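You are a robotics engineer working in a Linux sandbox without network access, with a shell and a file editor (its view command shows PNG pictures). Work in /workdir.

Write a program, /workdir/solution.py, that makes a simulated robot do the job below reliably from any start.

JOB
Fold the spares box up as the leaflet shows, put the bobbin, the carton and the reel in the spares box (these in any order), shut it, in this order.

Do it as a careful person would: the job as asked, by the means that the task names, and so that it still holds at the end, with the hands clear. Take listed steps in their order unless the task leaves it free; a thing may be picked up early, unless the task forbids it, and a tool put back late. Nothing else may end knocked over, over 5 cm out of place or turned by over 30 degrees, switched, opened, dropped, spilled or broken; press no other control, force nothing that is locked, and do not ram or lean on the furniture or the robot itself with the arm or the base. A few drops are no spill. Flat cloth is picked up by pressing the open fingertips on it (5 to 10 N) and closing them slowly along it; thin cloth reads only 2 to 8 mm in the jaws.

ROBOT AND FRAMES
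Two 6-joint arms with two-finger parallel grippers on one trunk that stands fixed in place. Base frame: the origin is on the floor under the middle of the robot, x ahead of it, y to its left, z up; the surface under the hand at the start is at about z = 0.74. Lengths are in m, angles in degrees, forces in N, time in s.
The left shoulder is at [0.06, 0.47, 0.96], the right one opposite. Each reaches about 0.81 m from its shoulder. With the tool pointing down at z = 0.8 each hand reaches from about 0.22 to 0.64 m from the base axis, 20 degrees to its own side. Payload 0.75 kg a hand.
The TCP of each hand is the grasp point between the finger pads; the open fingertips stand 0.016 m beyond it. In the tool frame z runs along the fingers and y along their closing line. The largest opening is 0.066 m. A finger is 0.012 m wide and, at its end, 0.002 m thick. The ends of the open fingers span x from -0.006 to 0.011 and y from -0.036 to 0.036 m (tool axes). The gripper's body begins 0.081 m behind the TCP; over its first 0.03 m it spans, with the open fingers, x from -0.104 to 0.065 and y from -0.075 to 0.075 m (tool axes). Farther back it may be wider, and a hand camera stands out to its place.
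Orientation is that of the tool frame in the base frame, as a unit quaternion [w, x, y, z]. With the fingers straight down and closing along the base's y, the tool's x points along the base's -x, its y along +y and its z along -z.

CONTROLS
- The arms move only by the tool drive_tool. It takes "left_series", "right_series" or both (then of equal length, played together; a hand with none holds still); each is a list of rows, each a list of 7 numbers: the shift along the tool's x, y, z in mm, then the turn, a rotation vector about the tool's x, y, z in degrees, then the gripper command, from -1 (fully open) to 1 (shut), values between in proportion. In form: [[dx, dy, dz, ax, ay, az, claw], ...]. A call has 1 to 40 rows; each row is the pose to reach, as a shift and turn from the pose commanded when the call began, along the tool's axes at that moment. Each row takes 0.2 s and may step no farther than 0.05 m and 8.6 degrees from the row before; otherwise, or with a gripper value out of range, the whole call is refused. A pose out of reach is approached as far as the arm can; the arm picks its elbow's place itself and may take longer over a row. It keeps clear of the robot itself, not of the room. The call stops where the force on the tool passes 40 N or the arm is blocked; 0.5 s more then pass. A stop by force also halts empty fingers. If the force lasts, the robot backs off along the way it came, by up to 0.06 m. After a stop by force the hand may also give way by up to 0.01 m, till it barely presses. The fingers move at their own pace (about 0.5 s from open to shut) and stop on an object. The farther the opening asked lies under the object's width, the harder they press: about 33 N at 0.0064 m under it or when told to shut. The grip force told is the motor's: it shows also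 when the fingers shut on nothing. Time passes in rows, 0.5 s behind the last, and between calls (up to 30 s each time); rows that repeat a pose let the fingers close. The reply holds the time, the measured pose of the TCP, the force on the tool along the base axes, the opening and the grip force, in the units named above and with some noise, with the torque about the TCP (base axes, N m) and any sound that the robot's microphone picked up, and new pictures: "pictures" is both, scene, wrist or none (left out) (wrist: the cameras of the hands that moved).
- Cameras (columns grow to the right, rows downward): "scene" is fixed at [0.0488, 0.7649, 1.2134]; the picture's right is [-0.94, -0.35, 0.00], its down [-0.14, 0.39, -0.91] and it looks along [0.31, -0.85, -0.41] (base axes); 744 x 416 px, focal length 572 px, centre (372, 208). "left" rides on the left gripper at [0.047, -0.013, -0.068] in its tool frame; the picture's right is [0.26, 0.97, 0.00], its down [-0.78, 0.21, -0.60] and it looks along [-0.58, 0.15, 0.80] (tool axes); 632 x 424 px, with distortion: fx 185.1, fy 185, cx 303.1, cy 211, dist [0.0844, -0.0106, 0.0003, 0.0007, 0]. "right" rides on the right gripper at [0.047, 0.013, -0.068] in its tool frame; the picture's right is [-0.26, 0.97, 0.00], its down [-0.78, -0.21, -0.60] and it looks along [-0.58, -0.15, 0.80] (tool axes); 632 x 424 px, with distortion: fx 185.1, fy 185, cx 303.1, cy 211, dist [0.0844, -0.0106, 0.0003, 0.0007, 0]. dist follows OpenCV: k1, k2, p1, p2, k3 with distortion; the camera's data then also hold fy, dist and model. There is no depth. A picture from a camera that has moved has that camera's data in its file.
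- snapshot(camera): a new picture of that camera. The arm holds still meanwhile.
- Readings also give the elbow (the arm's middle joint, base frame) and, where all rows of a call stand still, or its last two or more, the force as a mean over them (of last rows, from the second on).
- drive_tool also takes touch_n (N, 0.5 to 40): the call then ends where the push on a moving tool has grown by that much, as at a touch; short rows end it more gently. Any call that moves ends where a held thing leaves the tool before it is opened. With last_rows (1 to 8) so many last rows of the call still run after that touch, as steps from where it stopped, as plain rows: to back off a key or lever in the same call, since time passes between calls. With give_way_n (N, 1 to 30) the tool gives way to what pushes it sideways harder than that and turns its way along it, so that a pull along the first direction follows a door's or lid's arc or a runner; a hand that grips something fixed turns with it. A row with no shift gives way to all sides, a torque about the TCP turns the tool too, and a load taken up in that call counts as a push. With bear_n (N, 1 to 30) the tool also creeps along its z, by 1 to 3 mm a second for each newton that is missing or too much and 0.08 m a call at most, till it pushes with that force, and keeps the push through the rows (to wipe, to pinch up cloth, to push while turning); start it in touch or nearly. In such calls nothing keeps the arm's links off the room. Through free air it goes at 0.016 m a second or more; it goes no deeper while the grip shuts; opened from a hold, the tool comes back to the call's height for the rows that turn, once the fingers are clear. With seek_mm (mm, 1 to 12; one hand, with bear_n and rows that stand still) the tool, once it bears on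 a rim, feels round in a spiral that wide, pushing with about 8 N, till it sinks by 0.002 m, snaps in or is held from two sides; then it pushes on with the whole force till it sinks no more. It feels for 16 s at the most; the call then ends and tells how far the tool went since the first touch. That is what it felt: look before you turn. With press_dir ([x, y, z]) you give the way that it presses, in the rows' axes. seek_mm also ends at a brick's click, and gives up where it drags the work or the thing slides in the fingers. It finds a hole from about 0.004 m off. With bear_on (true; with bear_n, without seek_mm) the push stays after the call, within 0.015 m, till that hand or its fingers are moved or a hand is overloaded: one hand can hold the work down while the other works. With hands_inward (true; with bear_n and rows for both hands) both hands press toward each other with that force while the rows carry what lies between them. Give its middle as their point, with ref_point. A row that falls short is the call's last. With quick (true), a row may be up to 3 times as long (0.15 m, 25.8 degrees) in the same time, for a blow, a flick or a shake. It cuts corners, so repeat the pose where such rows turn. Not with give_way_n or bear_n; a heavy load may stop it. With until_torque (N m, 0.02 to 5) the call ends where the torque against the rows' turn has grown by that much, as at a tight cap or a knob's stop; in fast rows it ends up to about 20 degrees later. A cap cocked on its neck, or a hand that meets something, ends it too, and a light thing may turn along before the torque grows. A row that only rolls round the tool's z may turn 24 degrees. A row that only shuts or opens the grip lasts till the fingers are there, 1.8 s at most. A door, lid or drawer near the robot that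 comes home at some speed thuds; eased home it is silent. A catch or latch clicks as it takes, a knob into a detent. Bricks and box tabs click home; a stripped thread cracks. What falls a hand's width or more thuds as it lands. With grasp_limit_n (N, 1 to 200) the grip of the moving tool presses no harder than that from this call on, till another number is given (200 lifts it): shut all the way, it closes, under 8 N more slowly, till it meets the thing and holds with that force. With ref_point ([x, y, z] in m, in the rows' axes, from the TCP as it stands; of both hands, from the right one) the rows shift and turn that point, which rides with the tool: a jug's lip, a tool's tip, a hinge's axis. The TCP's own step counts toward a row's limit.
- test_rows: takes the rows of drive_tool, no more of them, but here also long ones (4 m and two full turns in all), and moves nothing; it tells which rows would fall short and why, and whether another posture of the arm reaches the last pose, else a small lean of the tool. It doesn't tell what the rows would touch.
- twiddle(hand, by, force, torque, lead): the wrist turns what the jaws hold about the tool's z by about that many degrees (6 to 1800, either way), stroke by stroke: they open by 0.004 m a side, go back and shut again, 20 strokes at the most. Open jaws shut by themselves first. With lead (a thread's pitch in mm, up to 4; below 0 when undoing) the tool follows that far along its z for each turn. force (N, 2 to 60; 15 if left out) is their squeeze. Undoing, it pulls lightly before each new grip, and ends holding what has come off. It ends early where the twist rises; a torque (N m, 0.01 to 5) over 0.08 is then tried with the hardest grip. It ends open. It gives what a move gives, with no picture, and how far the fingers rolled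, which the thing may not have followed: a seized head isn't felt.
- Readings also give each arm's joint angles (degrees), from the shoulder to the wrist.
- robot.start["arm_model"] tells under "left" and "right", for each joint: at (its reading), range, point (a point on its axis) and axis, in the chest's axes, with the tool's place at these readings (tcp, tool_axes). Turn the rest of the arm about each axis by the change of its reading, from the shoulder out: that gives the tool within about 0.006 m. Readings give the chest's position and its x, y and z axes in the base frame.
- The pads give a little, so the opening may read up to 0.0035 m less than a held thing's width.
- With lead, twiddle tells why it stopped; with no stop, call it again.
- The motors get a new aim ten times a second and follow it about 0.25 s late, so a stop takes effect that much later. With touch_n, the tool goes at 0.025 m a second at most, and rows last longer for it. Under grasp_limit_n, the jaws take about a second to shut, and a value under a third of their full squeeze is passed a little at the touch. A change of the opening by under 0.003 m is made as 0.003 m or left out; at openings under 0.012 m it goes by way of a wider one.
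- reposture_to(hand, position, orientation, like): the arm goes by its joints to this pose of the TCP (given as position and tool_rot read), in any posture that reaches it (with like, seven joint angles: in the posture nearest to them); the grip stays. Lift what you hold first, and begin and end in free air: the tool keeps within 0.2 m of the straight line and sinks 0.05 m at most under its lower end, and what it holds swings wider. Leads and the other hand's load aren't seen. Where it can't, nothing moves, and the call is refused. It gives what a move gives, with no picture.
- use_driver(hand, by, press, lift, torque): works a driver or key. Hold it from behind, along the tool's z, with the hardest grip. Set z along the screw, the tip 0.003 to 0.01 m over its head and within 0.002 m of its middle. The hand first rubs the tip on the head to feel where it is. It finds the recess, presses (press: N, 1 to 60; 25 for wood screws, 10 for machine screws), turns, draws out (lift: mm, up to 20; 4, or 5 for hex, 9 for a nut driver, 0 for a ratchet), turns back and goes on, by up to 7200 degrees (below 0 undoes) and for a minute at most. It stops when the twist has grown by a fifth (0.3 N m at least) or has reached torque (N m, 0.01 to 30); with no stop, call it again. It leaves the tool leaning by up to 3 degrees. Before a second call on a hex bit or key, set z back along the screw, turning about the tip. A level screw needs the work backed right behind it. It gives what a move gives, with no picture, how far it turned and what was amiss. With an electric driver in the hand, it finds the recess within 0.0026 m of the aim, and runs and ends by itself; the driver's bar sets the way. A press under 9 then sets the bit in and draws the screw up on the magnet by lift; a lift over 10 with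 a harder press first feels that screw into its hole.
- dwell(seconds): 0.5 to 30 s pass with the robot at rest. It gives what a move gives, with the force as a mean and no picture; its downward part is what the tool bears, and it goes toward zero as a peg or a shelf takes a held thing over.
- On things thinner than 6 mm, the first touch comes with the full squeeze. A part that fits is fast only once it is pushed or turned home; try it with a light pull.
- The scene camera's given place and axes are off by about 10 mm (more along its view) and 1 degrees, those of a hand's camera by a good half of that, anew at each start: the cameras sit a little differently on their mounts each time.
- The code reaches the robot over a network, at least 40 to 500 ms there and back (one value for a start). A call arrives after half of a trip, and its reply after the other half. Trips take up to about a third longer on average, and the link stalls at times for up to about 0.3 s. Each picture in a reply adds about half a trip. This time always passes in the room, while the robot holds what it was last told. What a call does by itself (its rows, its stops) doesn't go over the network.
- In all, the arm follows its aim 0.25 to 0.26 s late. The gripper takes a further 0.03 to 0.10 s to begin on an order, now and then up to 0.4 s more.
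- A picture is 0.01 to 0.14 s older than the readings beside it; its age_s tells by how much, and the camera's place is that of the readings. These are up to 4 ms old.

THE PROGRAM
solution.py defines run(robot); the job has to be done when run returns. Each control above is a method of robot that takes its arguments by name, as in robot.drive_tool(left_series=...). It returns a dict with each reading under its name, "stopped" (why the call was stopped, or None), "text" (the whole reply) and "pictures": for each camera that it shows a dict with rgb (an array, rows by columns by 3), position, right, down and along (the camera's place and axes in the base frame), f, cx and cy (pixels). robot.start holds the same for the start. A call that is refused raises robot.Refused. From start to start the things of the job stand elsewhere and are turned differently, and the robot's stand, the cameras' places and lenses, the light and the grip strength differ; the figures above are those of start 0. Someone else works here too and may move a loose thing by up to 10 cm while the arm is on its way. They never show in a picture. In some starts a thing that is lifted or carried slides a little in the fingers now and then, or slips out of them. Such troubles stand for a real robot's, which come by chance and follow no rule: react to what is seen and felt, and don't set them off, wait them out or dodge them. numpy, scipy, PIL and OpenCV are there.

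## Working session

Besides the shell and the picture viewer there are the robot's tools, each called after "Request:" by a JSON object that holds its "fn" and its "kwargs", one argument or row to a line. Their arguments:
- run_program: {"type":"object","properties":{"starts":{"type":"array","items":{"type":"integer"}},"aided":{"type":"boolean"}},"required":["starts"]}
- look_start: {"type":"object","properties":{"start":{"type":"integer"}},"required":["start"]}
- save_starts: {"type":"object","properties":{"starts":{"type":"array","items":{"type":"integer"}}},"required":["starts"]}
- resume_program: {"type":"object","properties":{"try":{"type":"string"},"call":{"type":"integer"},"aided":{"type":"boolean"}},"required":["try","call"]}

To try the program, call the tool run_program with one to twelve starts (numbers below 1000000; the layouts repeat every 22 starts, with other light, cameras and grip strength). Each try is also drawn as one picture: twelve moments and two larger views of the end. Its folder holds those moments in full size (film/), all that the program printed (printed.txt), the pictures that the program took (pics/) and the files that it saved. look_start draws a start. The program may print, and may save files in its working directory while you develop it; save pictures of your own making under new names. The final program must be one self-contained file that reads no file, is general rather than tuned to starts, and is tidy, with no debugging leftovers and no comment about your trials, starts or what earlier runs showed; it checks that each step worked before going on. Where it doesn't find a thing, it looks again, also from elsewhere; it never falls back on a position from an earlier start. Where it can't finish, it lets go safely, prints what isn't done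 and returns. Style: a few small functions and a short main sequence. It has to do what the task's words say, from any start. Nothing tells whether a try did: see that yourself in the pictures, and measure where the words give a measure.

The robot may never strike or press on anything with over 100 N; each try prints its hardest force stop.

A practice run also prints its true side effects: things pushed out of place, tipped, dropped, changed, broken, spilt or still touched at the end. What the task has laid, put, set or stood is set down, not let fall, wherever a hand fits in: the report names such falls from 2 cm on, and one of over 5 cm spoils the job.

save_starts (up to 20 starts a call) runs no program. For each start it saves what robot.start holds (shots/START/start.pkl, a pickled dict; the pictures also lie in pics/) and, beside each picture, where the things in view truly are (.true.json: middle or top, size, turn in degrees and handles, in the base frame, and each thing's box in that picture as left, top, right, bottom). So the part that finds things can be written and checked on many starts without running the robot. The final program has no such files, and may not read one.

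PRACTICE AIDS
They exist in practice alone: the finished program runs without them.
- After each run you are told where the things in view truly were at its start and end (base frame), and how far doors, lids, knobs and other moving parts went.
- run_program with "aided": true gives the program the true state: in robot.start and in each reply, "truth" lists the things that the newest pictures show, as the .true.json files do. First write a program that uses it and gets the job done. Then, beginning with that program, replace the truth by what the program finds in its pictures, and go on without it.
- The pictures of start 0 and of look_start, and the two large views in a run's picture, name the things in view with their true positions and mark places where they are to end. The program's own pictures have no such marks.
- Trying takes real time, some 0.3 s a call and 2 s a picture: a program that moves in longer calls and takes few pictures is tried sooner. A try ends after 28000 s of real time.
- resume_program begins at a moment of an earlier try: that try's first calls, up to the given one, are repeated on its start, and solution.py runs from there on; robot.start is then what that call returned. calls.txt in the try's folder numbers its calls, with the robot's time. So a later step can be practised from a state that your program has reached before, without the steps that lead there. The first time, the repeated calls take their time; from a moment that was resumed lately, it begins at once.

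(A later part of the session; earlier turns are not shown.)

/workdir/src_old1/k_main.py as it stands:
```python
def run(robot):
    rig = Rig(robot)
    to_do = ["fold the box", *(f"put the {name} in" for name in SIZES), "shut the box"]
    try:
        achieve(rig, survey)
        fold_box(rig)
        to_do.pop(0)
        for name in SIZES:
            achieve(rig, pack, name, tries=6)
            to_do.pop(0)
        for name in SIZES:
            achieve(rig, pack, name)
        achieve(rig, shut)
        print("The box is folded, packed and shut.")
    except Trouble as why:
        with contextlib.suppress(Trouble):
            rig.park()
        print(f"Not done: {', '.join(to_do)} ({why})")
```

```bash
cd /workdir && cat src/e_rig.py src/f_look.py src/g_spot.py
```

```text
def lean(side, inward, ahead=0, camera=-X):
    """Tool axes with the fingers leaning toward the box's middle and ahead, and the camera on the given side."""
    z = turn(Y * -ahead) @ [0, -side * sin(inward), -cos(inward)]
    x = unit(camera - z * (camera @ z))
    return np.column_stack([x, np.cross(z, x), z])


class Rig:
    """The robot's two arms and cameras, and what is known of the box and the items."""

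    def __init__(self, robot):
        self.robot = robot
        self.arms = {side: Arm(side, robot.start) for side in NAME}
        self.box = Box.lying(330, 0, 0)
        self.items, self.bench = {}, {}

    def at(self, tip, R, gap, finger=0, force=(0, 0, 0)):
        """A waypoint for a fingertip (finger 1 or -1) or the point between both, given in the box's frame."""
        R = self.box.axes @ R
        return self.box.world(tip) - R @ [0, finger * gap / 2, 16], R, gap, self.box.axes @ force

    def note(self, reply):
        for arm in self.arms.values():
            arm.read(reply)

    def move(self, paths, pace=25, hold=0, swing=False, loaded=False, **options):
        """Takes one hand or both through waypoints, at so many mm a row."""
        plans = {side: self.arms[side].plan(path, pace, swing) for side, path in paths.items()}
        count = max(map(len, plans.values())) + hold
        plans = {side: plan + plan[-1:] * (count - len(plan)) for side, plan in plans.items()}
        done = 0
        while done < count:
            reply = self.robot.drive_tool(**{NAME[side] + "_series": self.arms[side].rows(plan[done:done + 40])
                                             for side, plan in plans.items()}, **options)
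            self.note(reply)
            why = reply["stopped"] or ("a pose is out of reach" if "out of reach" in reply["text"] else "")
            if not why:
                done += 40
                continue
            for arm in self.arms.values():
                arm.command = arm.told
            if loaded or "held thing" not in why:
                raise Trouble(why)
            done += int(re.search(r"row (\d+)", why).group(1))

    def settle(self, goals):
        """Moves to waypoints in free air and trims the arms there, for fine work close by."""
        self.move({side: [goal] for side, goal in goals.items()}, pace=15, hold=1)
        for side in goals:
            self.arms[side].trim()

    def wait(self, seconds):
        self.note(self.robot.dwell(seconds=seconds))

    def fly(self, goals, height=70, hold=0):
        """Takes off any push and lifts the fingertips to this height, then swings the arms to their goals."""
        lifts = {}
        for side in goals:
            arm = self.arms[side]
            p, R = arm.aimed()
            rise = BENCH + height - p[2] - 16 * R[2, 2] + abs(R[2, 1]) * arm.gap / 2
            if rise > 3:
                steps = (0, 2, rise) if arm.force.any() else (rise,)
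                lifts[side] = [(p + Z * step, R, arm.gap, np.zeros(3)) for step in steps]
        if lifts:
            self.move(lifts, pace=30)
        self.move({side: [goal] for side, goal in goals.items()}, swing=True, hold=hold)

    def park(self, sides=NAME):
        """Takes the hands up beside the box, from where they see it."""
        self.fly({s: self.at((10, s * 130, 110), lean(s, 25, -10), WIDE) for s in sides}, hold=1)

    def let_go(self):
        """Sets down what is carried, opens what is gripped and draws each low hand back the way its fingers point."""
        for side, arm in self.arms.items():
            arm.relax()
            p, R = arm.aimed()
            if arm.gap == 0 and arm.width > 14:
                with contextlib.suppress(Trouble):
                    self.move({side: [(np.r_[p[:2], BENCH + 18], R, 0, np.zeros(3))]}, pace=5, touch_n=6)
                arm.relax()
                p, R = arm.aimed()
            arm.gap, gap = arm.width, min(WIDE, arm.width + 16) if arm.width > 1 else 0
            if p[2] < BENCH + 115:
                with contextlib.suppress(Trouble):
                    self.move({side: [(p - R[:, 2] * back, R, gap, np.zeros(3)) for back in (0, 50)]}, pace=12)
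                arm.relax()

    def views(self, sides=NAME):
        views = [View(self.robot.snapshot(camera=NAME[side])["pictures"][NAME[side]], self.arms[side]) for side in sides]
        for side, view in zip(sides, views):
            if side not in self.bench:
                self.bench[side] = view.bench_colour()
            view.balance(self.bench[side])
        return views
def survey(rig):
    """Looks at the flat blank from all round, to find it and the items and to calibrate the arms."""
    def look_from(u, v, z, inward, ahead, toward):
        rig.fly({s: rig.at((u, s * v, z), lean(s, inward, ahead, toward * [1, s, 1]), WIDE) for s in NAME}, hold=1)
        return rig.views()

    rig.box = Box.lying(330, 0, 0)
    views = look_from(30, 140, 200, 10, 0, -X)
    box = search(views, rig.box)
    rig.box = Box.lying(np.clip(box.place[0], 300, 340), np.clip(box.place[1], -40, 40), 0)
    for pose in ((20, 105, 150, 35, -12, -X), (70, 120, 150, 15, 28, -X), (50, 130, 95, 38, -10, Y),
                 (-10, 150, 160, 0, 10, Y), (10, 110, 160, 20, -15, X)):
        views += look_from(*pose)
    rig.box, agree = calibrate(views, box)
    if not agree:
        raise Trouble("the views of the flat box do not agree")
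    note_items(rig, views)


def note_items(rig, views):
    for name in SIZES:
        found = find_item(views, name)
        if found:
            rig.items[name] = found


def track(rig, views, expected):
    """Brings the box up to date from these views; expected has the creases that may have changed much."""
    doubt = np.r_[8, 8, 0, 0, 0, 3, [8 if name in expected else 4 if rig.box.angles.get(name, 0) > 5 and name not in LOCKED else 0.5
                                    for name in HINGES]]
    box, count, _ = fit(views, refold(views, rig.box, expected), doubt)
    if count < 50 * len(views) or search(views, box) is not box:
        doubt[:6] *= 3
        for guess in (box, rig.box, rig.box.folded(expected)):
            other, support, _ = fit(views, refold(views, search(views, guess), expected), doubt, (36, 28, 20, 14, 9, 6, 4, 3, 3))
            if support > count:
                box, count = other, support
    if count < 30 * len(views):
        raise Trouble("the box is not seen")
    rig.box = box


def look(rig, sides=NAME, expected={}):
    """A look just before touching the box. If it is no longer where it was, the step has to begin again."""
    before = rig.box.spot
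    track(rig, rig.views(sides), expected)
    if np.any(np.abs(rig.box.spot - before) > (15, 15, 7)):
        raise Trouble("the box has moved")


def check(rig, wanted={}):
    """Draws both hands back and sees that creases stand as wanted (least, usual, most)."""
    rig.park()
    views = rig.views()
    note_items(rig, views)
    track(rig, views, {name: usual for name, (_, usual, _) in wanted.items()})
    for name, (least, _, most) in wanted.items():
        if not least <= rig.box.angles[name] <= most:
            raise Trouble(f"the {name} stands at {rig.box.angles[name]:.0f} degrees")


def achieve(rig, step, *details, tries=4):
    """Does a step, and does it again after a fresh look where it goes wrong."""
    for attempt in range(tries):
        try:
            if attempt and rig.bench:
                check(rig)
            return step(rig, *details)
        except Trouble as why:
            reason = f"{' '.join(map(str, (step.__name__, *details)))}: {why}"
            print("Went wrong:", reason)
            rig.let_go()
    raise Trouble(reason)
def way_to(rig, x, waypoints):
    """Both hands' paths as they go along with the box until it lies straight in its lane, this far ahead."""
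    start, spot, paths = rig.box.spot, np.array([x, LANE, 0]), {side: [] for side in NAME}
    for between in np.linspace(start, spot, int(np.max(np.abs(spot - start) / (10, 10, 3))) + 2)[1:]:
        rig.box = Box.lying(*between, rig.box.angles)
        for side in NAME:
            paths[side].append(waypoints(side))
    return paths


def arrived(rig, x):
    return np.all(np.abs(rig.box.spot - (x, LANE, 0)) < (8, 8, 4))


def slide_out(rig):
    """Slides the flat blank by its back ears to where it can be folded."""
    def tip(side, z, press=0):
        point = np.array([85, side * 99, z])
        far = np.linalg.norm((rig.box.world(point) - rig.arms[side].points[1])[:2])
        return rig.at(point, lean(side, np.clip((far - 490) / 4, 5, 38)), 0, force=Z * -press)

    for _ in range(4):
        rig.fly({s: tip(s, 60) for s in NAME})
        look(rig)
        rig.move({s: [tip(s, 8), tip(s, 3), tip(s, 3, 10)] for s in NAME}, hold=1)
        paths = way_to(rig, 315, lambda s: tip(s, 3, 10))
        for side, path in paths.items():
            drag = 7 * unit(path[-1][0] - rig.arms[side].aimed()[0])
            paths[side] = [(p, R, gap, force + drag) for p, R, gap, force in path]
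        rig.move(paths, hold=1)
        for arm in rig.arms.values():
            arm.relax()
        check(rig)
        if arrived(rig, 315):
            return
    raise Trouble("the blank does not follow the fingers")


def wall(rig, side, gap, z=24, v=76.3, ahead=0, tilt=0, press=0):
    """A waypoint for gripping a side wall. The box may be tilted about its front edge, or its back edge as that is drawn nearer."""
    pivot, T = np.array([66.5 * np.sign(tilt), 0, 1.5]), turn(Y * tilt)
    tip = pivot + T @ ([35, side * v, z] - pivot) - X * 0.75 * max(tilt, 0)
    return rig.at(tip, T @ lean(side, 0, ahead), gap, force=Z * -press)


def grip_walls(rig, ahead=0):
    v = 76.3 + 30 * np.mean([cos(rig.box.angles[name + " side"]) for name in NAME.values()])
    rig.fly({s: wall(rig, s, 44, 72, v, ahead) for s in NAME})
    look(rig)
    rig.move({s: [wall(rig, s, 44, 60, v, ahead), wall(rig, s, 44, 24, v, ahead), wall(rig, s, 0, ahead=ahead)] for s in NAME}, hold=1)
    if not all(0.8 < arm.width < 6 for arm in rig.arms.values()):
        raise Trouble("the side walls are not in the fingers")


def carry(rig, x, ahead=0):
    rig.move(way_to(rig, x, lambda side: wall(rig, side, 0, ahead=ahead)), hold=1)


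def rock(rig, angle, seconds, ahead=0):
    """Tilts the box by its side walls, so that the bench folds the flat panel behind that edge."""
    tilts = np.linspace(0, angle, int(abs(angle) / 6) + 2)
    rig.move({s: [wall(rig, s, 0, ahead=ahead, tilt=tilt) for tilt in tilts[1:]] for s in NAME}, hold=1)
    rig.wait(seconds)
    rig.move({s: [wall(rig, s, 0, ahead=ahead, tilt=tilt) for tilt in tilts[-2::-1]] + [wall(rig, s, 0, 22, ahead=ahead)] for s in NAME})


def release_walls(rig, sides=NAME, ahead=0):
    rig.move({s: [wall(rig, s, gap, z, v, ahead) for gap, z, v in ((0, 24, 76.3), (32, 24, 78), (32, 72, 80))] for s in sides})


def move_box(rig, x):
    grip_walls(rig)
    carry(rig, x)
    release_walls(rig)
    check(rig)
    if not arrived(rig, x):
        raise Trouble("the box did not come along")
```

```bash
cd /workdir && cat src/h_fold.py src/j_shut.py src/k_main.py
```

```text
STROKES = ((10, 14), (16, 16), (6, 12), (20, 18), (10, 16), (14, 12), (10, 14))


def pin(rig, side, u, v, inward, ahead, other):
    """Holds the card down with one hand, and brings the other to a waypoint."""
    def tip(z, press=0):
        return rig.at((u, side * v, z), lean(side, inward, ahead), 0, force=Z * -press)

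    rig.fly({side: tip(70), -side: other})
    look(rig)
    rig.move({side: [tip(10), tip(3), tip(3, 18)]}, hold=1)


def behind(rig, hinge, out, R):
    """Waypoints for the finger outside a panel: its distance from the hinge, its height, and its push and lift."""
    finger = np.sign(R[:, 1] @ out)
    return lambda gap, d, z, push=0, lift=0: rig.at(hinge + out * d + Z * z, R, gap, finger, Z * lift - out * push)


def arc(finger, gap, radius, angle, push=0):
    """The waypoint behind a panel that stands at this angle."""
    return finger(gap, radius * cos(angle) + 2 * sin(angle), 1.5 + radius * sin(angle) - 2 * cos(angle),
                  push * sin(angle), push * cos(angle))


def lift_edge(rig, side, name, leaning, gap, r):
    """Rubs the edge of a flat panel upward until it stays raised, then gets under it and stands it up."""
    for tilt, push in STROKES:
        finger = leaning(tilt)
        rig.fly({side: finger(gap, r + 6, 60)}, height=55)
        look(rig, [side], {name: 12})
        if rig.box.angles[name] > 11:
            break
        rig.settle({side: finger(gap, r + 6, 10)})
        rig.move({side: [finger(gap, r + 4, *point) for point in ((4,), (0,), (0, 0, -6))]})
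        rig.move({side: [finger(gap, r, 0, push, -5)]})
        rig.move({side: [finger(gap, np.sqrt(r ** 2 - (0.85 * z) ** 2), z, push) for z in (0, 3, 6, 10, 14, 18, 22, 26, 30)]})
        rig.move({side: [finger(gap, r + 8, 33), finger(gap, r + 8, 55)]})
    else:
        raise Trouble(f"the {name} does not come up")
    finger = leaning(42)
    rig.fly({side: finger(gap, r + 9, 45)}, height=40)
    rig.settle({side: finger(gap, r + 9, 12)})
    path = [(r + 6, 3), (r - 4, 3)] + [(r * cos(a), 0.78 * r * sin(a), 4, 2) for a in (25, 38, 52, 65)]
    rig.move({side: [finger(gap, *point) for point in path]})


def fold_side(rig, side):
    def leaning(tilt):
        return behind(rig, np.array([0, side * 76.3, 0]), side * Y, lean(side, tilt))

    pin(rig, -side, 0, 25, 28, 0, leaning(10)(WIDE, 51, 60))
    lift_edge(rig, side, NAME[side] + " side", leaning, WIDE, 45)
    rig.move({side: [arc(leaning(42), WIDE, 33, angle, 2) for angle in range(75, 136, 15)]})
    rig.wait(15)
    rig.move({side: [arc(leaning(42), WIDE, 33, angle) for angle in range(120, 50, -15)]})
    check(rig, {NAME[side] + " side": (68, 81, 100)})


def fold_ears(rig, side):
    """Takes each ear of a side wall by its faces and swings it well inward."""
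    def ear(end, angle, gap, z=25, out=0):
        along = np.array([end * cos(angle), -side * sin(angle), 0])
        z_axis, x_axis = along * sin(13) - Z * cos(13), -along * cos(13) - Z * sin(13)
        return rig.at([end * 63.2, side * (76.3 + out), z] + 45 * along, np.column_stack([x_axis, np.cross(z_axis, x_axis), z_axis]), gap)

    wanted = {NAME[side] + " back ear": (66, 88, 115), NAME[side] + " front ear": (66, 83, 100)}
    for name, end, seconds in zip(wanted, (1, -1), (8, 0.5)):
        angle = rig.box.angles.get(name, 0)
        if angle >= wanted[name][0]:
            continue
        if rig.arms[-side].force.any():
            rig.fly({side: ear(end, angle, 54, 70, 6)})
        else:
            pin(rig, -side, 160, 60, 35, 10, ear(end, angle, 54, 70, 6))
            look(rig, [side])
        rig.move({side: [ear(end, angle, 54, 60, 6), ear(end, angle, 54, 25, 6), ear(end, angle, 0)]}, hold=1)
        rig.move({side: [ear(end, a, 0) for a in np.linspace(angle, 158, 24)[1:]]})
        rig.wait(seconds)
        rig.move({side: [ear(end, a, 0) for a in np.linspace(158, 100, 9)[1:]] + [ear(end, 90, 30), ear(end, 90, 30, 70)]})
        look(rig, [side], {name: wanted[name][1]})
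    check(rig, wanted)


def fold_flap(rig):
    """Folds the flap short of square, so that it will rub on the front wall and hold the lid."""
    side = LEFT
    finger = behind(rig, np.array([235, side * 22, 0]), X, lean(side, 35, -7, side * Y))
    pin(rig, -side, 155, -18, 36, 18, finger(46, 43, 60))
    lift_edge(rig, side, "flap", lambda tilt: finger, 46, 36.7)
    rig.move({side: [arc(finger, 46, 26, angle, 3) for angle in (80, 95, 110, 125)]}, hold=3)
    rig.move({side: [arc(finger, 46, 26, angle) for angle in (105, 85, 65)] + [finger(46, 30, 30)]})
    check(rig, {"flap": (52, 68, 90)})


def fold_wing(rig, side):
    """Folds a wing flat onto the lid, so that it springs back to lean a little inward."""
    def leaning(tilt, ahead=0):
        return behind(rig, np.array([182, side * 72, 0]), side * Y, lean(side, tilt, ahead))

    pin(rig, -side, 182, 14, 24, 10, leaning(10)(WIDE, 43, 60))
    lift_edge(rig, side, NAME[side] + " wing", leaning, WIDE, 37)
    over = leaning(34, 10)
    way = ((80, 46), (90, 44), (110, 40), (130, 32), (150, 28), (165, 26))
    rig.move({side: [arc(over, gap, 26.6, angle, 3) for angle, gap in way] + [over(26, -26.6, 6, 0, -10)]}, hold=1)
    rig.wait(3)
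    rig.move({side: [over(26, -26.6, 6)] + [arc(over, gap, 26.6, angle) for angle, gap in way[-2::-1]]})
    check(rig, {NAME[side] + " wing": (90, 100, 125)})


def raise_front(rig, side):
    """Reaches under the front wall from the side and creases it upright."""
    def finger(u, v, z):
        return rig.at((u, side * v, z), turn(Z * -side * 10) @ lean(side, 53), WIDE, side)

    def under(angle, v):
        return finger(-66.4 - 68 * cos(angle) - 12 * sin(angle), v, 2 + (68 - 12 * cos(angle)) * sin(angle))

    rig.fly({side: finger(-130, 97, 70)})
    look(rig, [side], {"front wall": 20})
    rig.move({side: [finger(-130, 92, 8), finger(-130, 88, 3), finger(-130, 64, 4)]})
    rig.move({side: [under(angle, 60) for angle in (15, 30, 45)] + [under(angle, 55) for angle in (60, 75, 86)]}, hold=5)
    rig.move({side: [under(angle, 55) for angle in (70, 55, 40)] + [finger(-135, 100, 55), finger(-100, 130, 80)]})


def roll_front(rig, side):
    """Pushes the front wall up, rolls its inner wall over the ears, pinches both together and presses the tabs home."""
    def finger(u, z, gap, ahead=20, press=0):
        R = lean(side, 15, ahead, side * Y)
        return rig.at((u, side * 38, z), R, gap, np.sign(R[0, 1]), Z * -press)

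    rig.fly({side: finger(-120, 120, 0, 12)}, height=120)
    for pace, hold, points in (
            (12, 0, [(-150, 100, 0, 12), (-150, 54, 0, 12), (-122, 70, 0), (-100, 80, 20), (-72, 84, 40)]),
            (10, 0, [(-48, 79, 52), (-36, 66, 56)]),
            (8, 1, [(-29, 52, 56), (-27, 46, 46, 20, 3)]),
            (8, 1, [(-27, 36, 45, 15, 4), (-30, 26, 42, 10, 4)]),
            (8, 1, [(-35, 18, 37, 4, 4), (-40, 11, 32, 0, 4)]),
            (8, 3, [(-52, 9, 17, 0), (-63.4, 9, 0, 0)]),
            (25, 0, [(-48, 9, 30, 0), (-48, 70, 30, 0)])):
        rig.move({side: [finger(*point) for point in points]}, pace, hold)
    seat = [rig.at((-62, side * 20, z), lean(side, 20), 0, force=Z * -press) for z, press in ((75, 0), (52, 0), (48, 14))]
    rig.fly({side: seat[0]})
    rig.move({side: seat[1:]}, hold=2)


def fold_front(rig):
    grip_walls(rig)
    carry(rig, 366)
    rock(rig, -52, 0.5)
    side = LEFT
    release_walls(rig, [side])
    rig.move({-side: [wall(rig, -side, 0, 22, press=5)]})
    raise_front(rig, side)
    roll_front(rig, side)
    rig.park([side])
    release_walls(rig, [-side])
    check(rig, {"front wall": (80, 89, 100), "wall top": (60, 81, 115), "inner wall": (65, 98, 120)})
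    rig.box = rig.box.folded(LOCKED)


def crease_back(rig):
    """Tilts the box backward, so that the back wall stays raised enough to reach under the lid."""
    grip_walls(rig, 30)
    carry(rig, 262, 30)
    rock(rig, 66, 10, 30)
    carry(rig, 360, 30)
    release_walls(rig, ahead=30)
    check(rig, {"back wall": (20, 30, 70)})


def lid_finger(rig, side, u, v, z, inward=32, ahead=0, force=(0, 0, 0)):
    return rig.at((u, side * v, z), lean(side, inward, ahead), 0, force=force)


def raise_lid(rig):
    """With the front wall held, pushes the back wall upright and creases the lid forward."""
    def grip(gap, back=0, press=0):
        R = lean(-side, 30, 0, -side * Y)
        return rig.at([-63.2, -side * 42, 28] - R[:, 2] * back, R, gap, force=Z * -press)

    def push(pace, *points):
        rig.move({side: [lid_finger(rig, side, *point) for point in points]}, pace)

    side = LEFT
    rig.fly({-side: grip(36, 50), side: lid_finger(rig, side, 160, 125, 65, 45)})
    look(rig)
    rig.move({-side: [grip(36, 40), grip(36), grip(0), grip(0, 0, 4)], side: [lid_finger(rig, side, 165, 100, 22, 45)]}, hold=1)
    if not 5 < rig.arms[-side].width < 12:
        raise Trouble("the front wall is not in the fingers")
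    push(12, (165, 58, 16, 45))
    push(7, (141, 58, 23, 45), (131, 58, 43, 45, -3), (115, 58, 61, 44, -10), (95, 55, 73, 42, -18),
         (74, 50, 78, 40, -25), (66, 47, 79, 38, -22), (57, 45, 77, 36, -15), (47, 45, 71, 33, -5))
    rig.wait(10)
    push(12, (57, 45, 77, 36, -15), (80, 47, 76, 38, -25), (125, 50, 72, 40, -25), (140, 125, 80, 45, -20))
    rig.move({-side: [grip(0), grip(26), grip(26, 50)]})
    check(rig, {"back wall": (40, 48, 80), "lid": (8, 17, 45)})
def shut(rig):
    """Swings the lid down while the other hand holds the front wall and, leaning over it, guides the flap in."""
    def guide(u, z, ahead, press=0):
        return rig.at((u, -side * 20, z), lean(-side, 8, ahead), 0, force=(press / 6, 0, -press))

    def lid(u, z, inward=32, ahead=0, press=0):
        return lid_finger(rig, side, u, 35, z, inward, ahead, (-2 if press else 0, 0, -press))

    side, holder = LEFT, rig.arms[RIGHT]
    rig.fly({-side: guide(-75, 85, 35), side: lid_finger(rig, side, 150, 130, 85, 45, -20)})
    look(rig)
    rig.settle({-side: guide(-60, 62, 35)})
    rig.move({-side: [guide(-60, 56, 35), guide(-60, 52, 35, 16)]}, hold=1)
    if holder.pose()[0][2] < holder.aimed()[0][2] - 7:
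        raise Trouble("the fingers have missed the front wall")
    axes, origin = rig.box.frames()["lid"]
    u, _, z = rig.box.local(origin + axes @ (155, 0, -30))
    rig.move({side: [lid_finger(rig, side, max(u, 130), v, min(z, 75), inward, -25) for v, inward in ((115, 45), (50, 40))] + [lid(120, 82, 36, -25)]},
             pace=15)
    for point in ((97, 82, 36, -25), (72, 84, 36, -25), (50, 84, 34, -15), (39, 77, 32, -5)):
        rig.move({side: [lid(*point)]}, pace=8)
    for pace, (u, z, press), ramp in ((8, (37, 74.5, 0), (-61, 51, 22)), (8, (36, 73, 0), (-61, 50, 10)), (4, (32, 67, 3), (-61, 50, 13)),
                                        (4, (30, 62, 5), (-61, 51, 22)), (4, (28, 57, 7), (-62, 52, 32))):
        rig.move({side: [lid(u, z, press=press)], -side: [guide(*ramp, 16)]}, pace)
    rig.move({-side: [guide(-64, 53, 32), guide(-75, 62, 32), guide(-75, 85, 25), guide(-40, 85, 20)]})
    rig.move({side: [lid(26, 50, press=6)], -side: [guide(-40, 55, 20), guide(-40, 51, 20, 10)]}, pace=6, hold=4)
    rig.wait(5)
    rig.move({side: [lid(26, 50), lid(26, 90)]}, pace=10)
    rig.move({-side: [guide(-40, 51, 20), guide(-40, 90, 20)]}, pace=10)
    rig.wait(5)
    check(rig, {"back wall": (80, 88, 97), "lid": (85, 94, 104)})
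FOLDS = ((slide_out,), (fold_side, LEFT), (fold_side, RIGHT), (fold_ears, LEFT), (fold_ears, RIGHT), (move_box, 265),
         (fold_flap,), (fold_wing, LEFT), (fold_wing, RIGHT), (fold_front,), (crease_back,), (raise_lid,))


def fold_box(rig):
    achieve(rig, survey)
    for step in FOLDS:
        for name in SIZES:
            achieve(rig, set_aside, name)
        achieve(rig, *step)


def fill_box(rig):
    """Packs each item, then sees once more that each lies in the box."""
    for name in (*SIZES, *SIZES):
        achieve(rig, pack, name, tries=6)


def run(robot):
    rig = Rig(robot)
    to_do = ["folding the box", "putting the items in", "shutting the box"]
    try:
        fold_box(rig)
        to_do.pop(0)
        fill_box(rig)
        to_do.pop(0)
        achieve(rig, shut)
        print("The box is folded, filled and shut.")
    except Trouble as why:
        with contextlib.suppress(Trouble):
            rig.park()
        print(f"Not done: {', '.join(to_do)} ({why})")
```

```bash
cd /workdir && cat src/i_items.py; cat dev/d.py; cat b
```

```text
SLOTS = {"carton": (27, 26), "bobbin": (-27, 26), "reel": (0, -35)}
LOOKOUTS = ((40, 200, 170, 10, 0), (130, 170, 170, 20, 28), (-30, 130, 170, 25, -15), (20, 280, 170, -10, 10), (170, 150, 190, 35, 30))


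def hand_points(gap):
    """Points all over the fingers, their rail, both cameras and the motor, in the tool's frame."""
    fingers = [(x * (6 + 0.35 * d), y * (gap / 2 + back * (2 + 0.36 * d)), 16 - d)
               for d in range(0, 81, 8) for x in (-1, 0, 1) for y in (-1, 1) for back in (0, 1)]
    bodies = (((-30, 38), (-72, 72), (-101, -69)), ((40, 66), (-23, 23), (-99, -71)),
              ((-110, -45), (-21, 21), (-150, -97)), ((-27, 27), (-27, 27), (-180, -100)))
    return np.vstack([fingers] + [list(itertools.product(*(np.linspace(a, b, (b - a) // 18 + 2) for a, b in body))) for body in bodies])


def obstacles(rig, name):
    """The box's panels, the other items, the robot's trunk and the room that the leaflet may take up."""
    frames, far = rig.box.frames(), max(600, rig.items[name][0][0] + 40)
    spare = 9 * (rig.box.angles.get("back wall", 0) > 15)
    blocks = [Block(PANELS[key].points, *frames[key][::-1], spare * key.endswith(("lid", "flap", "wing")))
              for key in HINGES]
    blocks += [Block(item_points(key), *rig.items[key]) for key in rig.items if key != name]
    return blocks + [Block([(-300, -600, 0), (175, 600, 100)], Z * BENCH, np.eye(3)),
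                     Block([(0, -600, -100), (300, 600, 400)], (far, 0, BENCH), turn(Y * 25))]


def item_cloud(name, place, axes):
    return item_points(name) @ axes.T + place


def margin_in_box(rig, cloud):
    """How far an item lies within the part of the floor that the wings and the flap leave free."""
    u, v, _ = rig.box.local(cloud).T
    return min(u.min() + 51, 66 - u.max(), 63 - np.abs(v).max())


def places_in_box(rig, name, side):
    """Poses for an item in the box, each with its merit and the room that it needs."""
    for u, v, yaw in itertools.product(range(-27, 40, 9), (-44, -35, -26, -13, 0, 13, 20, 26, 32, 40), range(0, 360, 30)):
        pose = rig.box.world((u, v, 3)), rig.box.axes @ turn(Z * yaw)
        if margin_in_box(rig, item_cloud(name, *pose)) > 4:
            yield -0.6 * np.hypot(*np.subtract((u, v), SLOTS[name])) - 6 * abs(sin(yaw)) * (name == "carton"), 4, pose


def places_aside(rig, name, side):
    """Poses for an item on the bench beside the box's lane, each with its merit and the room that it needs."""
    for x, out, yaw in itertools.product(range(280, 501, 44), (215, 250, 285), range(0, 360, 45)):
        yield -0.02 * abs(x - 380) - 0.02 * out, 50, (np.array([x, LANE + side * out, BENCH]), turn(Z * yaw))


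def holding(place, axes, grasp, gap, back=0, press=0):
    """The waypoint for the hand at an item, or drawn back from it; grasp has the tool's axes in the item's frame."""
    R = axes @ grasp
    return place + Z * (4 + 6 * abs(R[2, 0])) - R[:, 2] * (16 + back), R, gap, Z * -press


def way_in(rig, side, start, grasp):
    """The open hand's way from the side of the box to where it looks at an item."""
    high, low = (holding(*start, grasp, WIDE, back) for back in (110, 55))
    u, v, _ = rig.box.local(high[0])
    return [(high[0] + rig.box.axes[:, 1] * side * max(170 - side * v, 0) * (u > 20), *high[1:]), high, low]


def routes(rig, side, start, goal):
    """An item's ways to above its goal: low over the bench as far as can be, or at the height of the walls."""
    def over(pose, z):
        return np.r_[pose[0][:2], BENCH + z], pose[1]

    wide, close = ((rig.box.world((0, side * v, 0)), goal[1]) for v in (200, 135))
    return ([over(start, 32), over(goal, 32)], [over(start, 32), over(wide, 32), over(close, 32), over(close, 61), over(goal, 61)],
            [over(start, 61), over(goal, 61)])


class Transfer:
    """A grasp on an item, a goal and a route, all within one arm's reach and clear of everything else."""

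    def __init__(self, rig, name, side, places):
        self.rig, self.name, self.side, self.arm = rig, name, side, rig.arms[side]
        self.blocks, self.start = obstacles(rig, name), rig.items[name]
        self.hands = {width: hand_points(min(width + 12, WIDE)) for width in (*SIZES[name][:2], WIDE)}
        spots = [(merit + 0.5 * min(room - need, 6), pose) for merit, need, pose in places(rig, name, side)
                 if (room := self.room(item_cloud(name, *pose))) > need]
        plans = [(merit + more, grasp, width, goal) for merit, grasp, width in best(self.grasps(), 16)
                 for more, goal in self.goals(best(spots, 100), grasp, width)]
        for _, self.grasp, width, self.goal in best(plans, 200):
            for self.way, route in enumerate(routes(rig, side, self.start, self.goal)):
                if self.passable(route, width):
                    return
        raise Trouble(f"there is no clear way for the {name}")

    def room(self, cloud):
        return min(block.distance(cloud).min() for block in self.blocks)

    def clearance(self, points, poses):
        """How near points of the hand come to an obstacle at some poses; nothing where a pose is too far."""
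        if any(np.linalg.norm(p - 200 * R[:, 2] - self.arm.points[1]) > 572 for p, R, *_ in poses):
            return 0
        return self.room(np.vstack([points @ R.T + p for p, R, *_ in poses]))

    def grasps(self):
        """Grasps across the item or along it. One a little askew turns the item to the jaws as they shut."""
        for yaw, skew, tilt in itertools.product((0, 90, 180, 270), (0, -25, 25), range(-36, 37, 12)):
            grasp, width = turn(Z * (yaw + skew)) @ lean(self.side, 0, tilt), SIZES[self.name][yaw % 180 == 0]
            cost = 0.06 * abs(tilt) + 0.3 * max(width - 30, 0) + abs(skew) * (self.name != "reel") * width / 110
            room = self.clearance(self.hands[WIDE], [holding(*self.start, grasp, WIDE, back) for back in (0, 40, 80, 110)])
            if room > 0.5:
                with contextlib.suppress(Trouble):
                    joints = self.arm.posture(*holding(*self.start, grasp, WIDE, 55)[:2])
                    yield min(room, 14) - cost - 0.01 * abs(joints[5]), grasp, width

    def goals(self, spots, grasp, width):
        for merit, (place, axes) in spots:
            swing = abs(turn_of(self.start[1].T @ axes)[2])
            room = swing < 150 and self.clearance(self.hands[width], [holding(place + Z * z, axes, grasp, 0) for z in (0, 45, 95)])
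            if room > 1.5:
                yield merit + 1.5 * min(room, 10) - 0.015 * swing, (place, axes)

    def passable(self, route, width):
        path = way_in(self.rig, self.side, self.start, self.grasp) + [holding(*pose, self.grasp, 0) for pose in (self.start, *route, self.goal)]
        try:
            legs = [[self.arm.posture(*path[0][:2])]]
            for p, R, *_ in path[1:]:
                legs.append(self.arm.line(legs[-1][-1], p, R))
        except Trouble:
            return False
        joints = np.vstack(legs)
        if np.abs(np.diff(joints, axis=0)).max() > 16 or np.abs(joints[:, 4]).min() < 12 or np.abs(joints).max() > 155:
            return False
        p, R, *_ = holding(np.zeros(3), np.eye(3), self.grasp, 0)
        loaded = np.vstack([self.hands[width], (item_points(self.name) - p) @ R])
        return all(self.clearance(points, [self.arm.forward(each) for each in np.vstack(part)]) > least
                   for points, part, least in ((self.hands[WIDE], legs[:4], 0.5), (loaded, legs[4:], 1.5)))


def best(options, count):
    return sorted(options, key=lambda option: -option[0])[:count]


def locate(rig, name):
    """Looks round the bench until the item is seen. Gives points of it."""
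    for u, v, z, inward, ahead in LOOKOUTS:
        if name not in rig.items:
            rig.fly({s: rig.at((u, s * v, z), lean(s, inward, ahead), WIDE) for s in NAME}, height=140, hold=1)
            note_items(rig, rig.views())
    if name not in rig.items:
        raise Trouble(f"the {name} is not to be seen")
    return item_cloud(name, *rig.items[name])


def approach(rig, name, places):
    """Brings an open hand over an item, and plans anew until the item is seen to lie where it was taken to be."""
    for _ in range(3):
        side = LEFT if locate(rig, name)[:, 1].mean() > LANE else RIGHT
        plan = Transfer(rig, name, side, places)
        place, axes = rig.items.pop(name)
        path = way_in(rig, side, (place, axes), plan.grasp)
        rig.fly({side: path[0], -side: rig.at((0, -side * 220, 130), lean(-side, 25, -10), WIDE)}, height=110)
        rig.move({side: path[1:]}, hold=1)
        seen = find_item(rig.views([side]), name)
        if seen:
            twist = (turn_of(axes.T @ seen[1])[2] + 90) % 180 - 90
            rig.items[name] = seen[0], axes @ turn(Z * twist)
            if np.linalg.norm(seen[0] - place) < 12 and abs(twist) < 15:
                return plan
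        rig.move({side: path[1::-1]})
    raise Trouble(f"the {name} is seen at a new place each time")


def transfer(rig, name, places):
    """Picks an item up and sets it down at one of these places."""
    plan = approach(rig, name, places)
    side, arm, grasp, start, (place, axes) = plan.side, plan.arm, plan.grasp, rig.items.pop(name), plan.goal
    rig.settle({side: holding(*start, grasp, WIDE, 28)})
    rig.move({side: [holding(*start, grasp, gap) for gap in (WIDE, 0)]}, pace=12, hold=1)
    route = [holding(*pose, grasp, 0) for pose in routes(rig, side, start, plan.goal)[plan.way]]
    for part in (route[:1], route[1:], [holding(place + Z * 10, axes, grasp, 0)], [holding(place - Z, axes, grasp, 0, press=3)]):
        if not 14 < arm.width < 58:
            raise Trouble(f"the {name} is not in the fingers")
        rig.move({side: part}, pace=18, loaded=True)
    arm.gap, gap = max(arm.width - 4, 0), min(arm.width + 12, WIDE)
    rig.move({side: [holding(place, axes, grasp, gap)]}, hold=1)
    rig.move({side: [holding(place + Z * z, axes, grasp, gap) for z in (25, 95)]}, pace=18)
    check(rig)


def set_aside(rig, name):
    """Takes an item out of the lane in which the box is worked on, or in from the end of the arms' reach."""
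    def awkward():
        x, y, _ = locate(rig, name).T
        return np.abs(y - LANE).min() < 160 or x.max() > 570

    if awkward():
        transfer(rig, name, places_aside)
    if awkward():
        raise Trouble(f"the {name} is still in the way")


def pack(rig, name):
    """Puts an item into the box, unless it is seen to lie well in there."""
    def packed():
        return margin_in_box(rig, locate(rig, name)) > -2

    if not packed():
        set_aside(rig, name)
        transfer(rig, name, places_in_box)
    if not packed():
        raise Trouble(f"the {name} does not lie well in the box")
# ---- development wrappers (never part of the final program)
import pickle, sys, time, copy, os
MOCK=False; RESUME=None; _SPY=[]
np.set_printoptions(precision=1, suppress=True, linewidth=170)
def log(*a):
    if MOCK: print(*a); return
    with open('log.txt','a') as f: print(*a,file=f)
def truth(r): return {t['name'].replace('spares box ','').replace('lid wing','wing').replace('lid flap','flap'):t for t in r.get('truth',[])}
def t_angles(r): return {k:t['now'] for k,t in truth(r).items() if 'now' in t}
def short(k): return ''.join(w[0] for w in k.split()).upper() if k not in('lid','flap') else k
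def t_box(r):
    T=truth(r); a=[];b=[]
    for k,p in (('left side',(0,76.3)),('right side',(0,-76.3)),('front wall',(-66.4,0)),('back wall',(66.6,0))):
        if k in T: a.append(p); b.append(T[k]['pivot'][:2])
    if len(a)<2: return None
    a=np.array(a); b=np.array(b)*1000; A=a-a.mean(0); Bb=b-b.mean(0)
    yaw=np.degrees(np.arctan2((A[:,0]*Bb[:,1]-A[:,1]*Bb[:,0]).sum(),(A*Bb).sum())); B=turn(Z*yaw)
    return Box.lying(*(b.mean(0)-B[:2,:2]@a.mean(0)),yaw,t_angles(r))
def ints(v): return ' '.join(str(int(round(c))) for c in v)
class Spy:
    def __init__(s,robot): s.robot=robot; s.start=robot.start; s.Refused=robot.Refused; s.n=0; s.r=robot.start; s.shots=[]; s.an={}; s.rig=None; s.gauge=np.zeros(3); s.states=[]; s.count=0; s.skip=0; s.k={}; s.servo=[]
    def call(s,f,**k):
        if s.__dict__.get('head') and not MOCK: log(s.head); s.head=None
        r=getattr(s.robot,f)(**k); s.n+=1; s.time=r.get('time_s',s.__dict__.get('time'))
        if f!='snapshot': s.r=r; s.k=k
        elif not MOCK:
            h=LEFT if k['camera']=='left' else RIGHT
            s.shots.append(dict(n=s.n,side=h,pic={a:b for a,b in r['pictures'][k['camera']].items() if a!='rgb'},joints=s.rig.arms[h].joints,gap=s.rig.arms[h].gap,truth=r.get('truth',[])+s.r.get('truth',[]),tag=where(),box=s.rig.box.__dict__.copy(),cal=s.rig.arms[h].errors,bench=s.rig.bench.get(h)))
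            pickle.dump(s.shots,open('shots.pkl','wb'))
        return r
    def drive_tool(s,**k): return s.call('drive_tool',**k)
    def dwell(s,**k): return s.call('dwell',**k)
    def snapshot(s,**k): return s.call('snapshot',**k)
def where():
    f=sys._getframe(1); out=[]
    while f:
        n=f.f_code.co_name
        if n in('run','achieve'): break
        if n not in('call','snapshot','views','note','_note','move','<listcomp>','<lambda>','where','drive_tool','_track','push'): out.append(n)
        f=f.f_back
    return '<'.join(out[:2])
_old_note=Rig.note
def _note(g,r):
    _old_note(g,r); s=g.robot
    hands=[h for h in NAME if NAME[h]+'_series' in s.k]
    if MOCK:
        if s.robot.rep: print(s.n,where(),hands,s.robot.rep)
        return
    msg=f"{s.n} t{r['time_s']:.0f} {where()}"
    for h in hands:
        a=g.arms[h]; s.servo.append(dict(n=s.n,side=h,tag=where(),aim=a.aim-a.offsets,cmd=a.inverse(*a.command,a.joints)[0],q=a.joints,heading=a.heading,force=a.force,rows=s.k[NAME[h]+'_series'][-3:]))
    pickle.dump(s.servo,open('servo.pkl','wb'))
    for h in hands:
        a=g.arms[h]; msg+=f" {a.name[0]}:e[{ints(g.box.axes.T@(a.pose()[0]-a.aimed()[0]))}]F[{ints(g.box.axes.T@r[a.name+'_force'])}]w{a.width:.1f}"
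    b=t_box(r)
    if b and 'spares box' in truth(r):
        d=b.spot-g.box.spot-s.gauge; tilt=truth(r)['spares box']['tilt']
        if np.abs(d[:2]).max()>2.4 or abs(d[2])>1.4 or tilt: msg+=f" box[{ints(d)}]"+(f" tilt{tilt}" if tilt else '')
    an={short(k):round(v) for k,v in t_angles(r).items()}; an.update({k:tuple(int(round(c*1000)) for c in t['centre'])+(round(t['yaw']),t['tilt']) for k,t in truth(r).items() if k in SIZES})
    ch={k:v for k,v in an.items() if np.abs(np.subtract(v,s.an.get(k,0))).max()>2}; s.an.update(ch)
    log(msg,' '.join(f'{k}={v}'.replace(' ','') for k,v in ch.items()),(r['stopped'] or '')[:110])
    for l in r['text'].split('\n'):
        if l.strip() and not l.startswith(('time_s','left_','right_','chest','stopped','left joints','right joints','stops so')): log('   ',l[:200])
Rig.note=_note
_old_init=Rig.__init__
def _init(g,robot):
    s=Spy(robot); _old_init(g,s); s.rig=g; _SPY[:]=[s]
    if MOCK: return
    pickle.dump({k:v for k,v in robot.start.items() if k!='pictures'},open('start.pkl','wb'))
    if RESUME:
        st=min(pickle.load(open('/workdir/runs/%s/states.pkl'%RESUME,'rb')),key=lambda x:abs(x['time']-robot.start['time_s'])); log('resume',st['n'],st['time'],robot.start['time_s'])
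        s.n,s.skip,s.gauge=st['n'],st['count'],st['gauge']; g.box=Box(**st['box']); g.items,g.bench=st['items'],st['bench']
        for h in NAME: g.arms[h].__dict__.update(st['arms'][h])
Rig.__init__=_init
_old_achieve=achieve
def achieve(g,step,*a,**k):
    s=g.robot; s.count+=1
    if s.count<=s.skip: return
    n0=s.n; s.head=f"== {step.__name__} {' '.join(map(str,a))} (resume at {s.n}) spot {ints(g.box.spot)}"
    out=_old_achieve(g,step,*a,**k)
    if MOCK or s.n==n0: return out
    if step.__name__=='survey':
        b=t_box(s.r)
        if b: s.gauge=b.spot-g.box.spot; log('gauge',s.gauge,'items',{n:ints(p[0][:2]) for n,p in g.items.items()})
    s.states.append(copy.deepcopy(dict(n=s.n,time=s.time,count=s.count,gauge=s.gauge,box=g.box.__dict__,items=g.items,bench=g.bench,arms={h:a.__dict__ for h,a in g.arms.items()}))); pickle.dump(s.states,open('states.pkl','wb'))
    return out
_old_track=track; _old_fit=fit; _fits=[]
def fit(*a):
    out=_old_fit(*a); _fits.append(out[1]); return out
def track(g,views,expected):
    s=g.robot; before=g.box.spot; del _fits[:]
    try: _old_track(g,views,expected)
    finally:
        s.shots[-1]['expected']=expected; s.shots[-1]['nviews']=len(views); s.shots[-1]['after']=g.box.__dict__.copy()
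        b=t_box(s.r); msg=f"  see {_fits} d[{ints(g.box.spot-before)}]"
        if b: msg+=f" err{(g.box.spot+s.gauge-b.spot).round(1)} "+' '.join(f"{short(k)}:{g.box.angles.get(k,0):.0f}/{v:.0f}" for k,v in b.angles.items() if k in expected or abs(g.box.angles.get(k,0)-v)>8)
        else: msg+=' '+' '.join(f"{short(k)}:{g.box.angles.get(k,0):.0f}" for k in expected)
        log(msg)
_old_print=print
def print(*a,**k):
    _old_print(*a,**k)
    if 'file' not in k and not MOCK: log('PRINT',*a)
_old_find=find_item
def find_item(views,name):
    out=_old_find(views,name); s=_SPY[0]; t=None
    for sh in s.shots[-len(views):]: t=truth({'truth':sh['truth'][::-1]}).get(name) or t
    if t:
        if not out: log(f'  item {name} not found in {len(views)} views')
        else:
            e=out[0][:2]+s.gauge[:2]-np.array(t['centre'][:2])*1000; ey=(turn_of(out[1])[2]+s.gauge[2]-t['yaw']+90)%180-90 if name!='reel' else 0
            if len(views)==1 or np.abs(e).max()>7 or abs(ey)>20: log(f'  item {name} n{len(views)} err[{ints(e)} {ey:.0f}]')
    elif out and len(views)==1: log(f'  item {name} at {ints(out[0][:2])}')
    return out
_old_T=Transfer.__init__
def _T(p,rig,name,side,places):
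    t=time.time(); _old_T(p,rig,name,side,places)
    if not MOCK: log(f"  plan {name} {ints(p.start[0][:2])} tilt{np.degrees(np.arcsin(p.grasp[2,0])):.0f} gy{np.degrees(np.arctan2(p.grasp[0,1],p.grasp[1,1])):.0f} way{p.way} -> {ints(p.goal[0][:2])} {turn_of(p.goal[1])[2]:.0f} {time.time()-t:.0f}s")
Transfer.__init__=_T
#!/bin/bash
cd /workdir; python3 - "$@" <<'P'
import sys,glob,ast
fs=sorted(glob.glob('src/*.py'))+sys.argv[1:]
s='\n\n\n'.join(open(f).read().strip('\n') for f in fs)+'\n'; ast.parse(s); open('solution.py','w').write(s)
P
```

```bash
cd /workdir && ls runs | tail -40 | tr '\n' ' '; echo; sed -n '/== fold_front/,$p' runs/044_start1/log.txt | cut -c1-200 | head -70
```

```text
024_start20 025_start20 026_start20 027_start20 028_start20 029_start20 030_start20 031_start20 032_start20 033_start20 034_start20 035_start20 036_start20 037_start20 038_start10 038_start12 038_start14 038_start4 039_start0 039_start12 039_start20 039_start9 040_start0 040_start12 040_start20 040_start5 040_start7 040_start9 041_start0 041_start12 041_start5 041_start9 042_start5 043_start5 044_start1 044_start11 044_start16 044_start21 044_start3 044_start9 
== fold_front  (resume at 243) spot 265 27 1
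244 t407 fly<grip_walls l:e[1 -1 0]F[-3 7 0]w43.7 r:e[1 1 1]F[-4 -8 1]w44.3  
  see [213] d[1 0 0] err[ 0.2  0.2 -0. ] 
247 t409 grip_walls<fold_front l:e[1 0 -1]F[-4 6 0]w1.9 r:e[0 0 0]F[-4 -8 0]w1.9 LS=90 RS=90 
248 t412 carry<fold_front l:e[2 0 -2]F[-7 7 1]w1.9 r:e[1 -1 0]F[-7 -8 1]w1.9  
249 t415 rock<fold_front l:e[1 1 2]F[2 -2 5]w1.9 r:e[1 1 3]F[0 2 2]w1.9 box[-27 0 1] tilt50 RFE=86 LFE=86 FW=45 WT=4 
250 t416 wait<rock box[-27 0 1] tilt50  
251 t419 rock<fold_front l:e[2 0 2]F[-9 11 7]w1.9 r:e[1 -1 4]F[-8 -11 6]w1.9 box[-1 -1 0] tilt3 BW=3 RFE=83 LFE=83 FW=20 
252 t421 release_walls<fold_front l:e[1 -1 -5]F[-1 2 -3]w31.9 box[-1 0 0] tilt3 LS=81 
253 t421 fold_front r:e[2 0 4]F[-8 -11 10]w1.9 box[0 0 0] tilt3  
254 t425 fly<raise_front l:e[2 0 1]F[5 -3 -5]w63.8 box[1 1 0] tilt2 WT=1 
  see [103] d[-2 0 0] err[-2.2 -0.9  0.1] FW:26/20
256 t427 raise_front<fold_front l:e[1 0 -1]F[-3 4 3]w63.8 box[2 1 0] tilt2  
257 t430 raise_front<fold_front l:e[0 2 -1]F[-6 5 -1]w64.2 box[5 0 0] tilt4 LFE=86 FW=77 RFE=89 
258 t432 raise_front<fold_front l:e[2 0 2]F[-2 0 -4]w63.8 box[4 0 1] tilt1 RFE=86 LFE=83 FW=37 
259 t433 fly<roll_front l:e[3 1 2]F[-1 1 -4]w63.8 box[4 0 1] tilt1  
260 t436 fly<roll_front l:e[0 1 -1]F[-2 5 1]w0.0 box[4 0 0] tilt1  
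261 t440 roll_front<fold_front l:e[0 0 1]F[-4 6 2]w39.3 box[6 -1 0] IW=5 WT=6 LFE=87 FW=80 BW=0 RFE=89 
262 t441 roll_front<fold_front l:e[2 -1 3]F[-5 7 5]w55.7 box[6 0 0] LFE=97 WT=42 IW=13 FW=91 RFE=92 
263 t443 roll_front<fold_front l:e[0 -1 0]F[-6 5 6]w45.8 box[6 0 0] WT=85 LS=89 
264 t444 roll_front<fold_front l:e[3 0 1]F[-4 5 6]w42.0 box[6 0 0] LFE=92 WT=98 IW=31 
265 t445 roll_front<fold_front l:e[4 1 0]F[-4 5 4]w32.7 box[5 0 0] IW=57 
266 t447 roll_front<fold_front l:e[4 1 1]F[7 -5 2]w8.2 box[4 -1 1] IW=109 WT=71 
267 t449 roll_front<fold_front l:e[1 0 -1]F[-1 1 -4]w29.5 box[4 0 1]  
268 t452 fly<roll_front l:e[1 -2 3]F[0 0 -1]w0.0 box[4 0 1]  
269 t454 roll_front<fold_front l:e[0 1 -2]F[1 0 18]w0.0 box[4 0 1] IW=67 LFE=88 WT=55 FW=52 RFE=88 
270 t456 fly<park l:e[3 -2 0]F[0 0 -3]w0.0 box[4 0 1] IW=61 WT=52 LFE=85 LS=83 
271 t457 fly<park l:e[1 0 -2]F[5 -4 -3]w65.9 box[4 0 1]  
272 t459 release_walls<fold_front r:e[0 1 -4]F[-2 0 -3]w32.3 box[4 0 1] RS=82 RFE=84 
273 t461 fly<park l:e[0 1 -1]F[4 -3 -3]w65.9 r:e[0 1 -1]F[6 6 -2]w65.9 box[4 0 1]  
  item bobbin n2 err[-4 4 -90]
  see [292] d[3 0 1] err[-0.9  0.  -0.1] IW:98/61 WT:81/51 FW:53/51
PRINT Went wrong: fold_front: the front wall stands at 53 degrees
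276 t463 fly<park l:e[1 1 -1]F[5 -4 -2]w65.9 r:e[0 -1 1]F[-7 -4 0]w65.9  
  item bobbin n2 err[-4 4 -88]
  see [260] d[0 0 0] err[-1.   0.1 -0. ] IW:98/61 WT:81/51
279 t466 fly<grip_walls l:e[0 0 -1]F[-5 6 0]w44.3 r:e[-1 2 1]F[-6 -9 1]w44.3  
  see [219] d[1 0 0] err[-0.1  0.3 -0.1] IW:98/61 WT:81/51
282 t468 grip_walls<fold_front l:e[0 0 -2]F[-6 8 0]w1.9 r:e[0 0 -1]F[-7 -10 1]w1.9 RS=90 LS=90 RFE=87 
283 t469 carry<fold_front l:e[2 0 -2]F[0 2 1]w1.9 r:e[2 0 -1]F[9 8 2]w1.9 box[3 0 0]  
284 t472 rock<fold_front l:e[1 -1 1]F[1 -2 3]w1.9 r:e[0 -1 2]F[1 2 2]w1.9 box[-25 -2 0] tilt51  
285 t473 wait<rock box[-25 -2 0] tilt51  
286 t476 rock<fold_front l:e[1 0 1]F[-6 8 3]w1.9 r:e[1 0 2]F[-9 -12 3]w1.9 box[2 -1 0] tilt1  
287 t477 release_walls<fold_front l:e[1 0 -2]F[-1 1 -4]w32.5 box[3 0 0] tilt1 LS=81 
288 t478 fold_front r:e[1 0 2]F[-3 -3 7]w1.9 box[3 0 0] tilt1  
289 t482 fly<raise_front l:e[2 0 1]F[4 -4 -3]w65.9 box[3 1 0] tilt1  
  see [101] d[-1 1 0] err[-4.6  0.1  0. ] WT:81/51 IW:98/60 FW:56/50
291 t484 raise_front<fold_front l:e[2 1 -1]F[-3 4 3]w65.9 box[5 0 0] tilt1  
292 t486 raise_front<fold_front l:e[2 0 3]F[-4 2 0]w65.9 box[5 1 0] tilt1  
293 t488 raise_front<fold_front l:e[2 0 2]F[-1 1 -4]w65.9 box[5 1 0]  
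294 t490 fly<roll_front l:e[2 2 1]F[-2 0 -4]w65.9 box[5 1 0]  
295 t493 fly<roll_front l:e[1 0 0]F[-2 7 1]w0.0 box[5 1 0]  
296 t497 roll_front<fold_front l:e[1 2 -1]F[-2 5 1]w40.5 box[5 1 0]  
297 t498 roll_front<fold_front l:e[2 2 0]F[-3 5 3]w56.2 box[5 1 0]  
298 t500 roll_front<fold_front l:e[-8 -5 4]F[-17 14 19]w47.1 box[16 -7 -1] IW=14 WT=106 FW=33 LS=90 
299 t501 roll_front<fold_front l:e[-4 0 -2]F[-7 6 4]w42.6 box[21 -8 -3] LFE=90 IW=62 FW=3 WT=100 LS=83 RFE=90 
300 t502 roll_front<fold_front l:e[2 0 0]F[-3 5 6]w31.5 box[20 -7 -3] IW=79 FW=0 
301 t504 roll_front<fold_front l:e[8 0 2]F[8 -4 3]w1.9 box[8 -2 1] IW=88 FW=4 WT=92 
302 t506 roll_front<fold_front l:e[1 1 -1]F[-1 2 -4]w29.6 box[7 -2 1] FW=14 RFE=95 LS=69 
303 t509 fly<roll_front l:e[1 -3 3]F[0 0 -1]w0.0 box[7 -2 1]  
304 t511 roll_front<fold_front l:e[-6 9 -17]F[2 -1 2]w0.0 box[7 -2 1] LFE=95 IW=84 LS=66 
305 t513 fly<park l:e[1 1 -1]F[0 2 -3]w0.0 box[7 -2 1] IW=49 LFE=84 WT=57 FW=22 RFE=84 
306 t514 fly<park l:e[0 1 1]F[5 -5 -3]w65.9 box[7 -2 1]  
307 t516 release_walls<fold_front r:e[-1 0 -4]F[-1 1 -3]w31.7 box[7 -2 1] RS=81 
308 t518 fly<park l:e[-1 1 2]F[5 -3 -3]w65.9 r:e[0 0 -1]F[7 6 -1]w65.9 box[7 -2 1]  
  item bobbin n2 err[-4 4 -88]
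  see [184] d[5 -2 1] err[-2.2  0.1 -0.2] LS:81/66 IW:98/49 FW:20/22 WT:81/57
PRINT Went wrong: fold_front: the front wall stands at 20 degrees
311 t520 fly<park l:e[-1 1 1]F[-6 3 1]w65.9 r:e[0 -1 1]F[-7 -5 1]w65.9  
  item bobbin n2 err[-4 4 -90]
```

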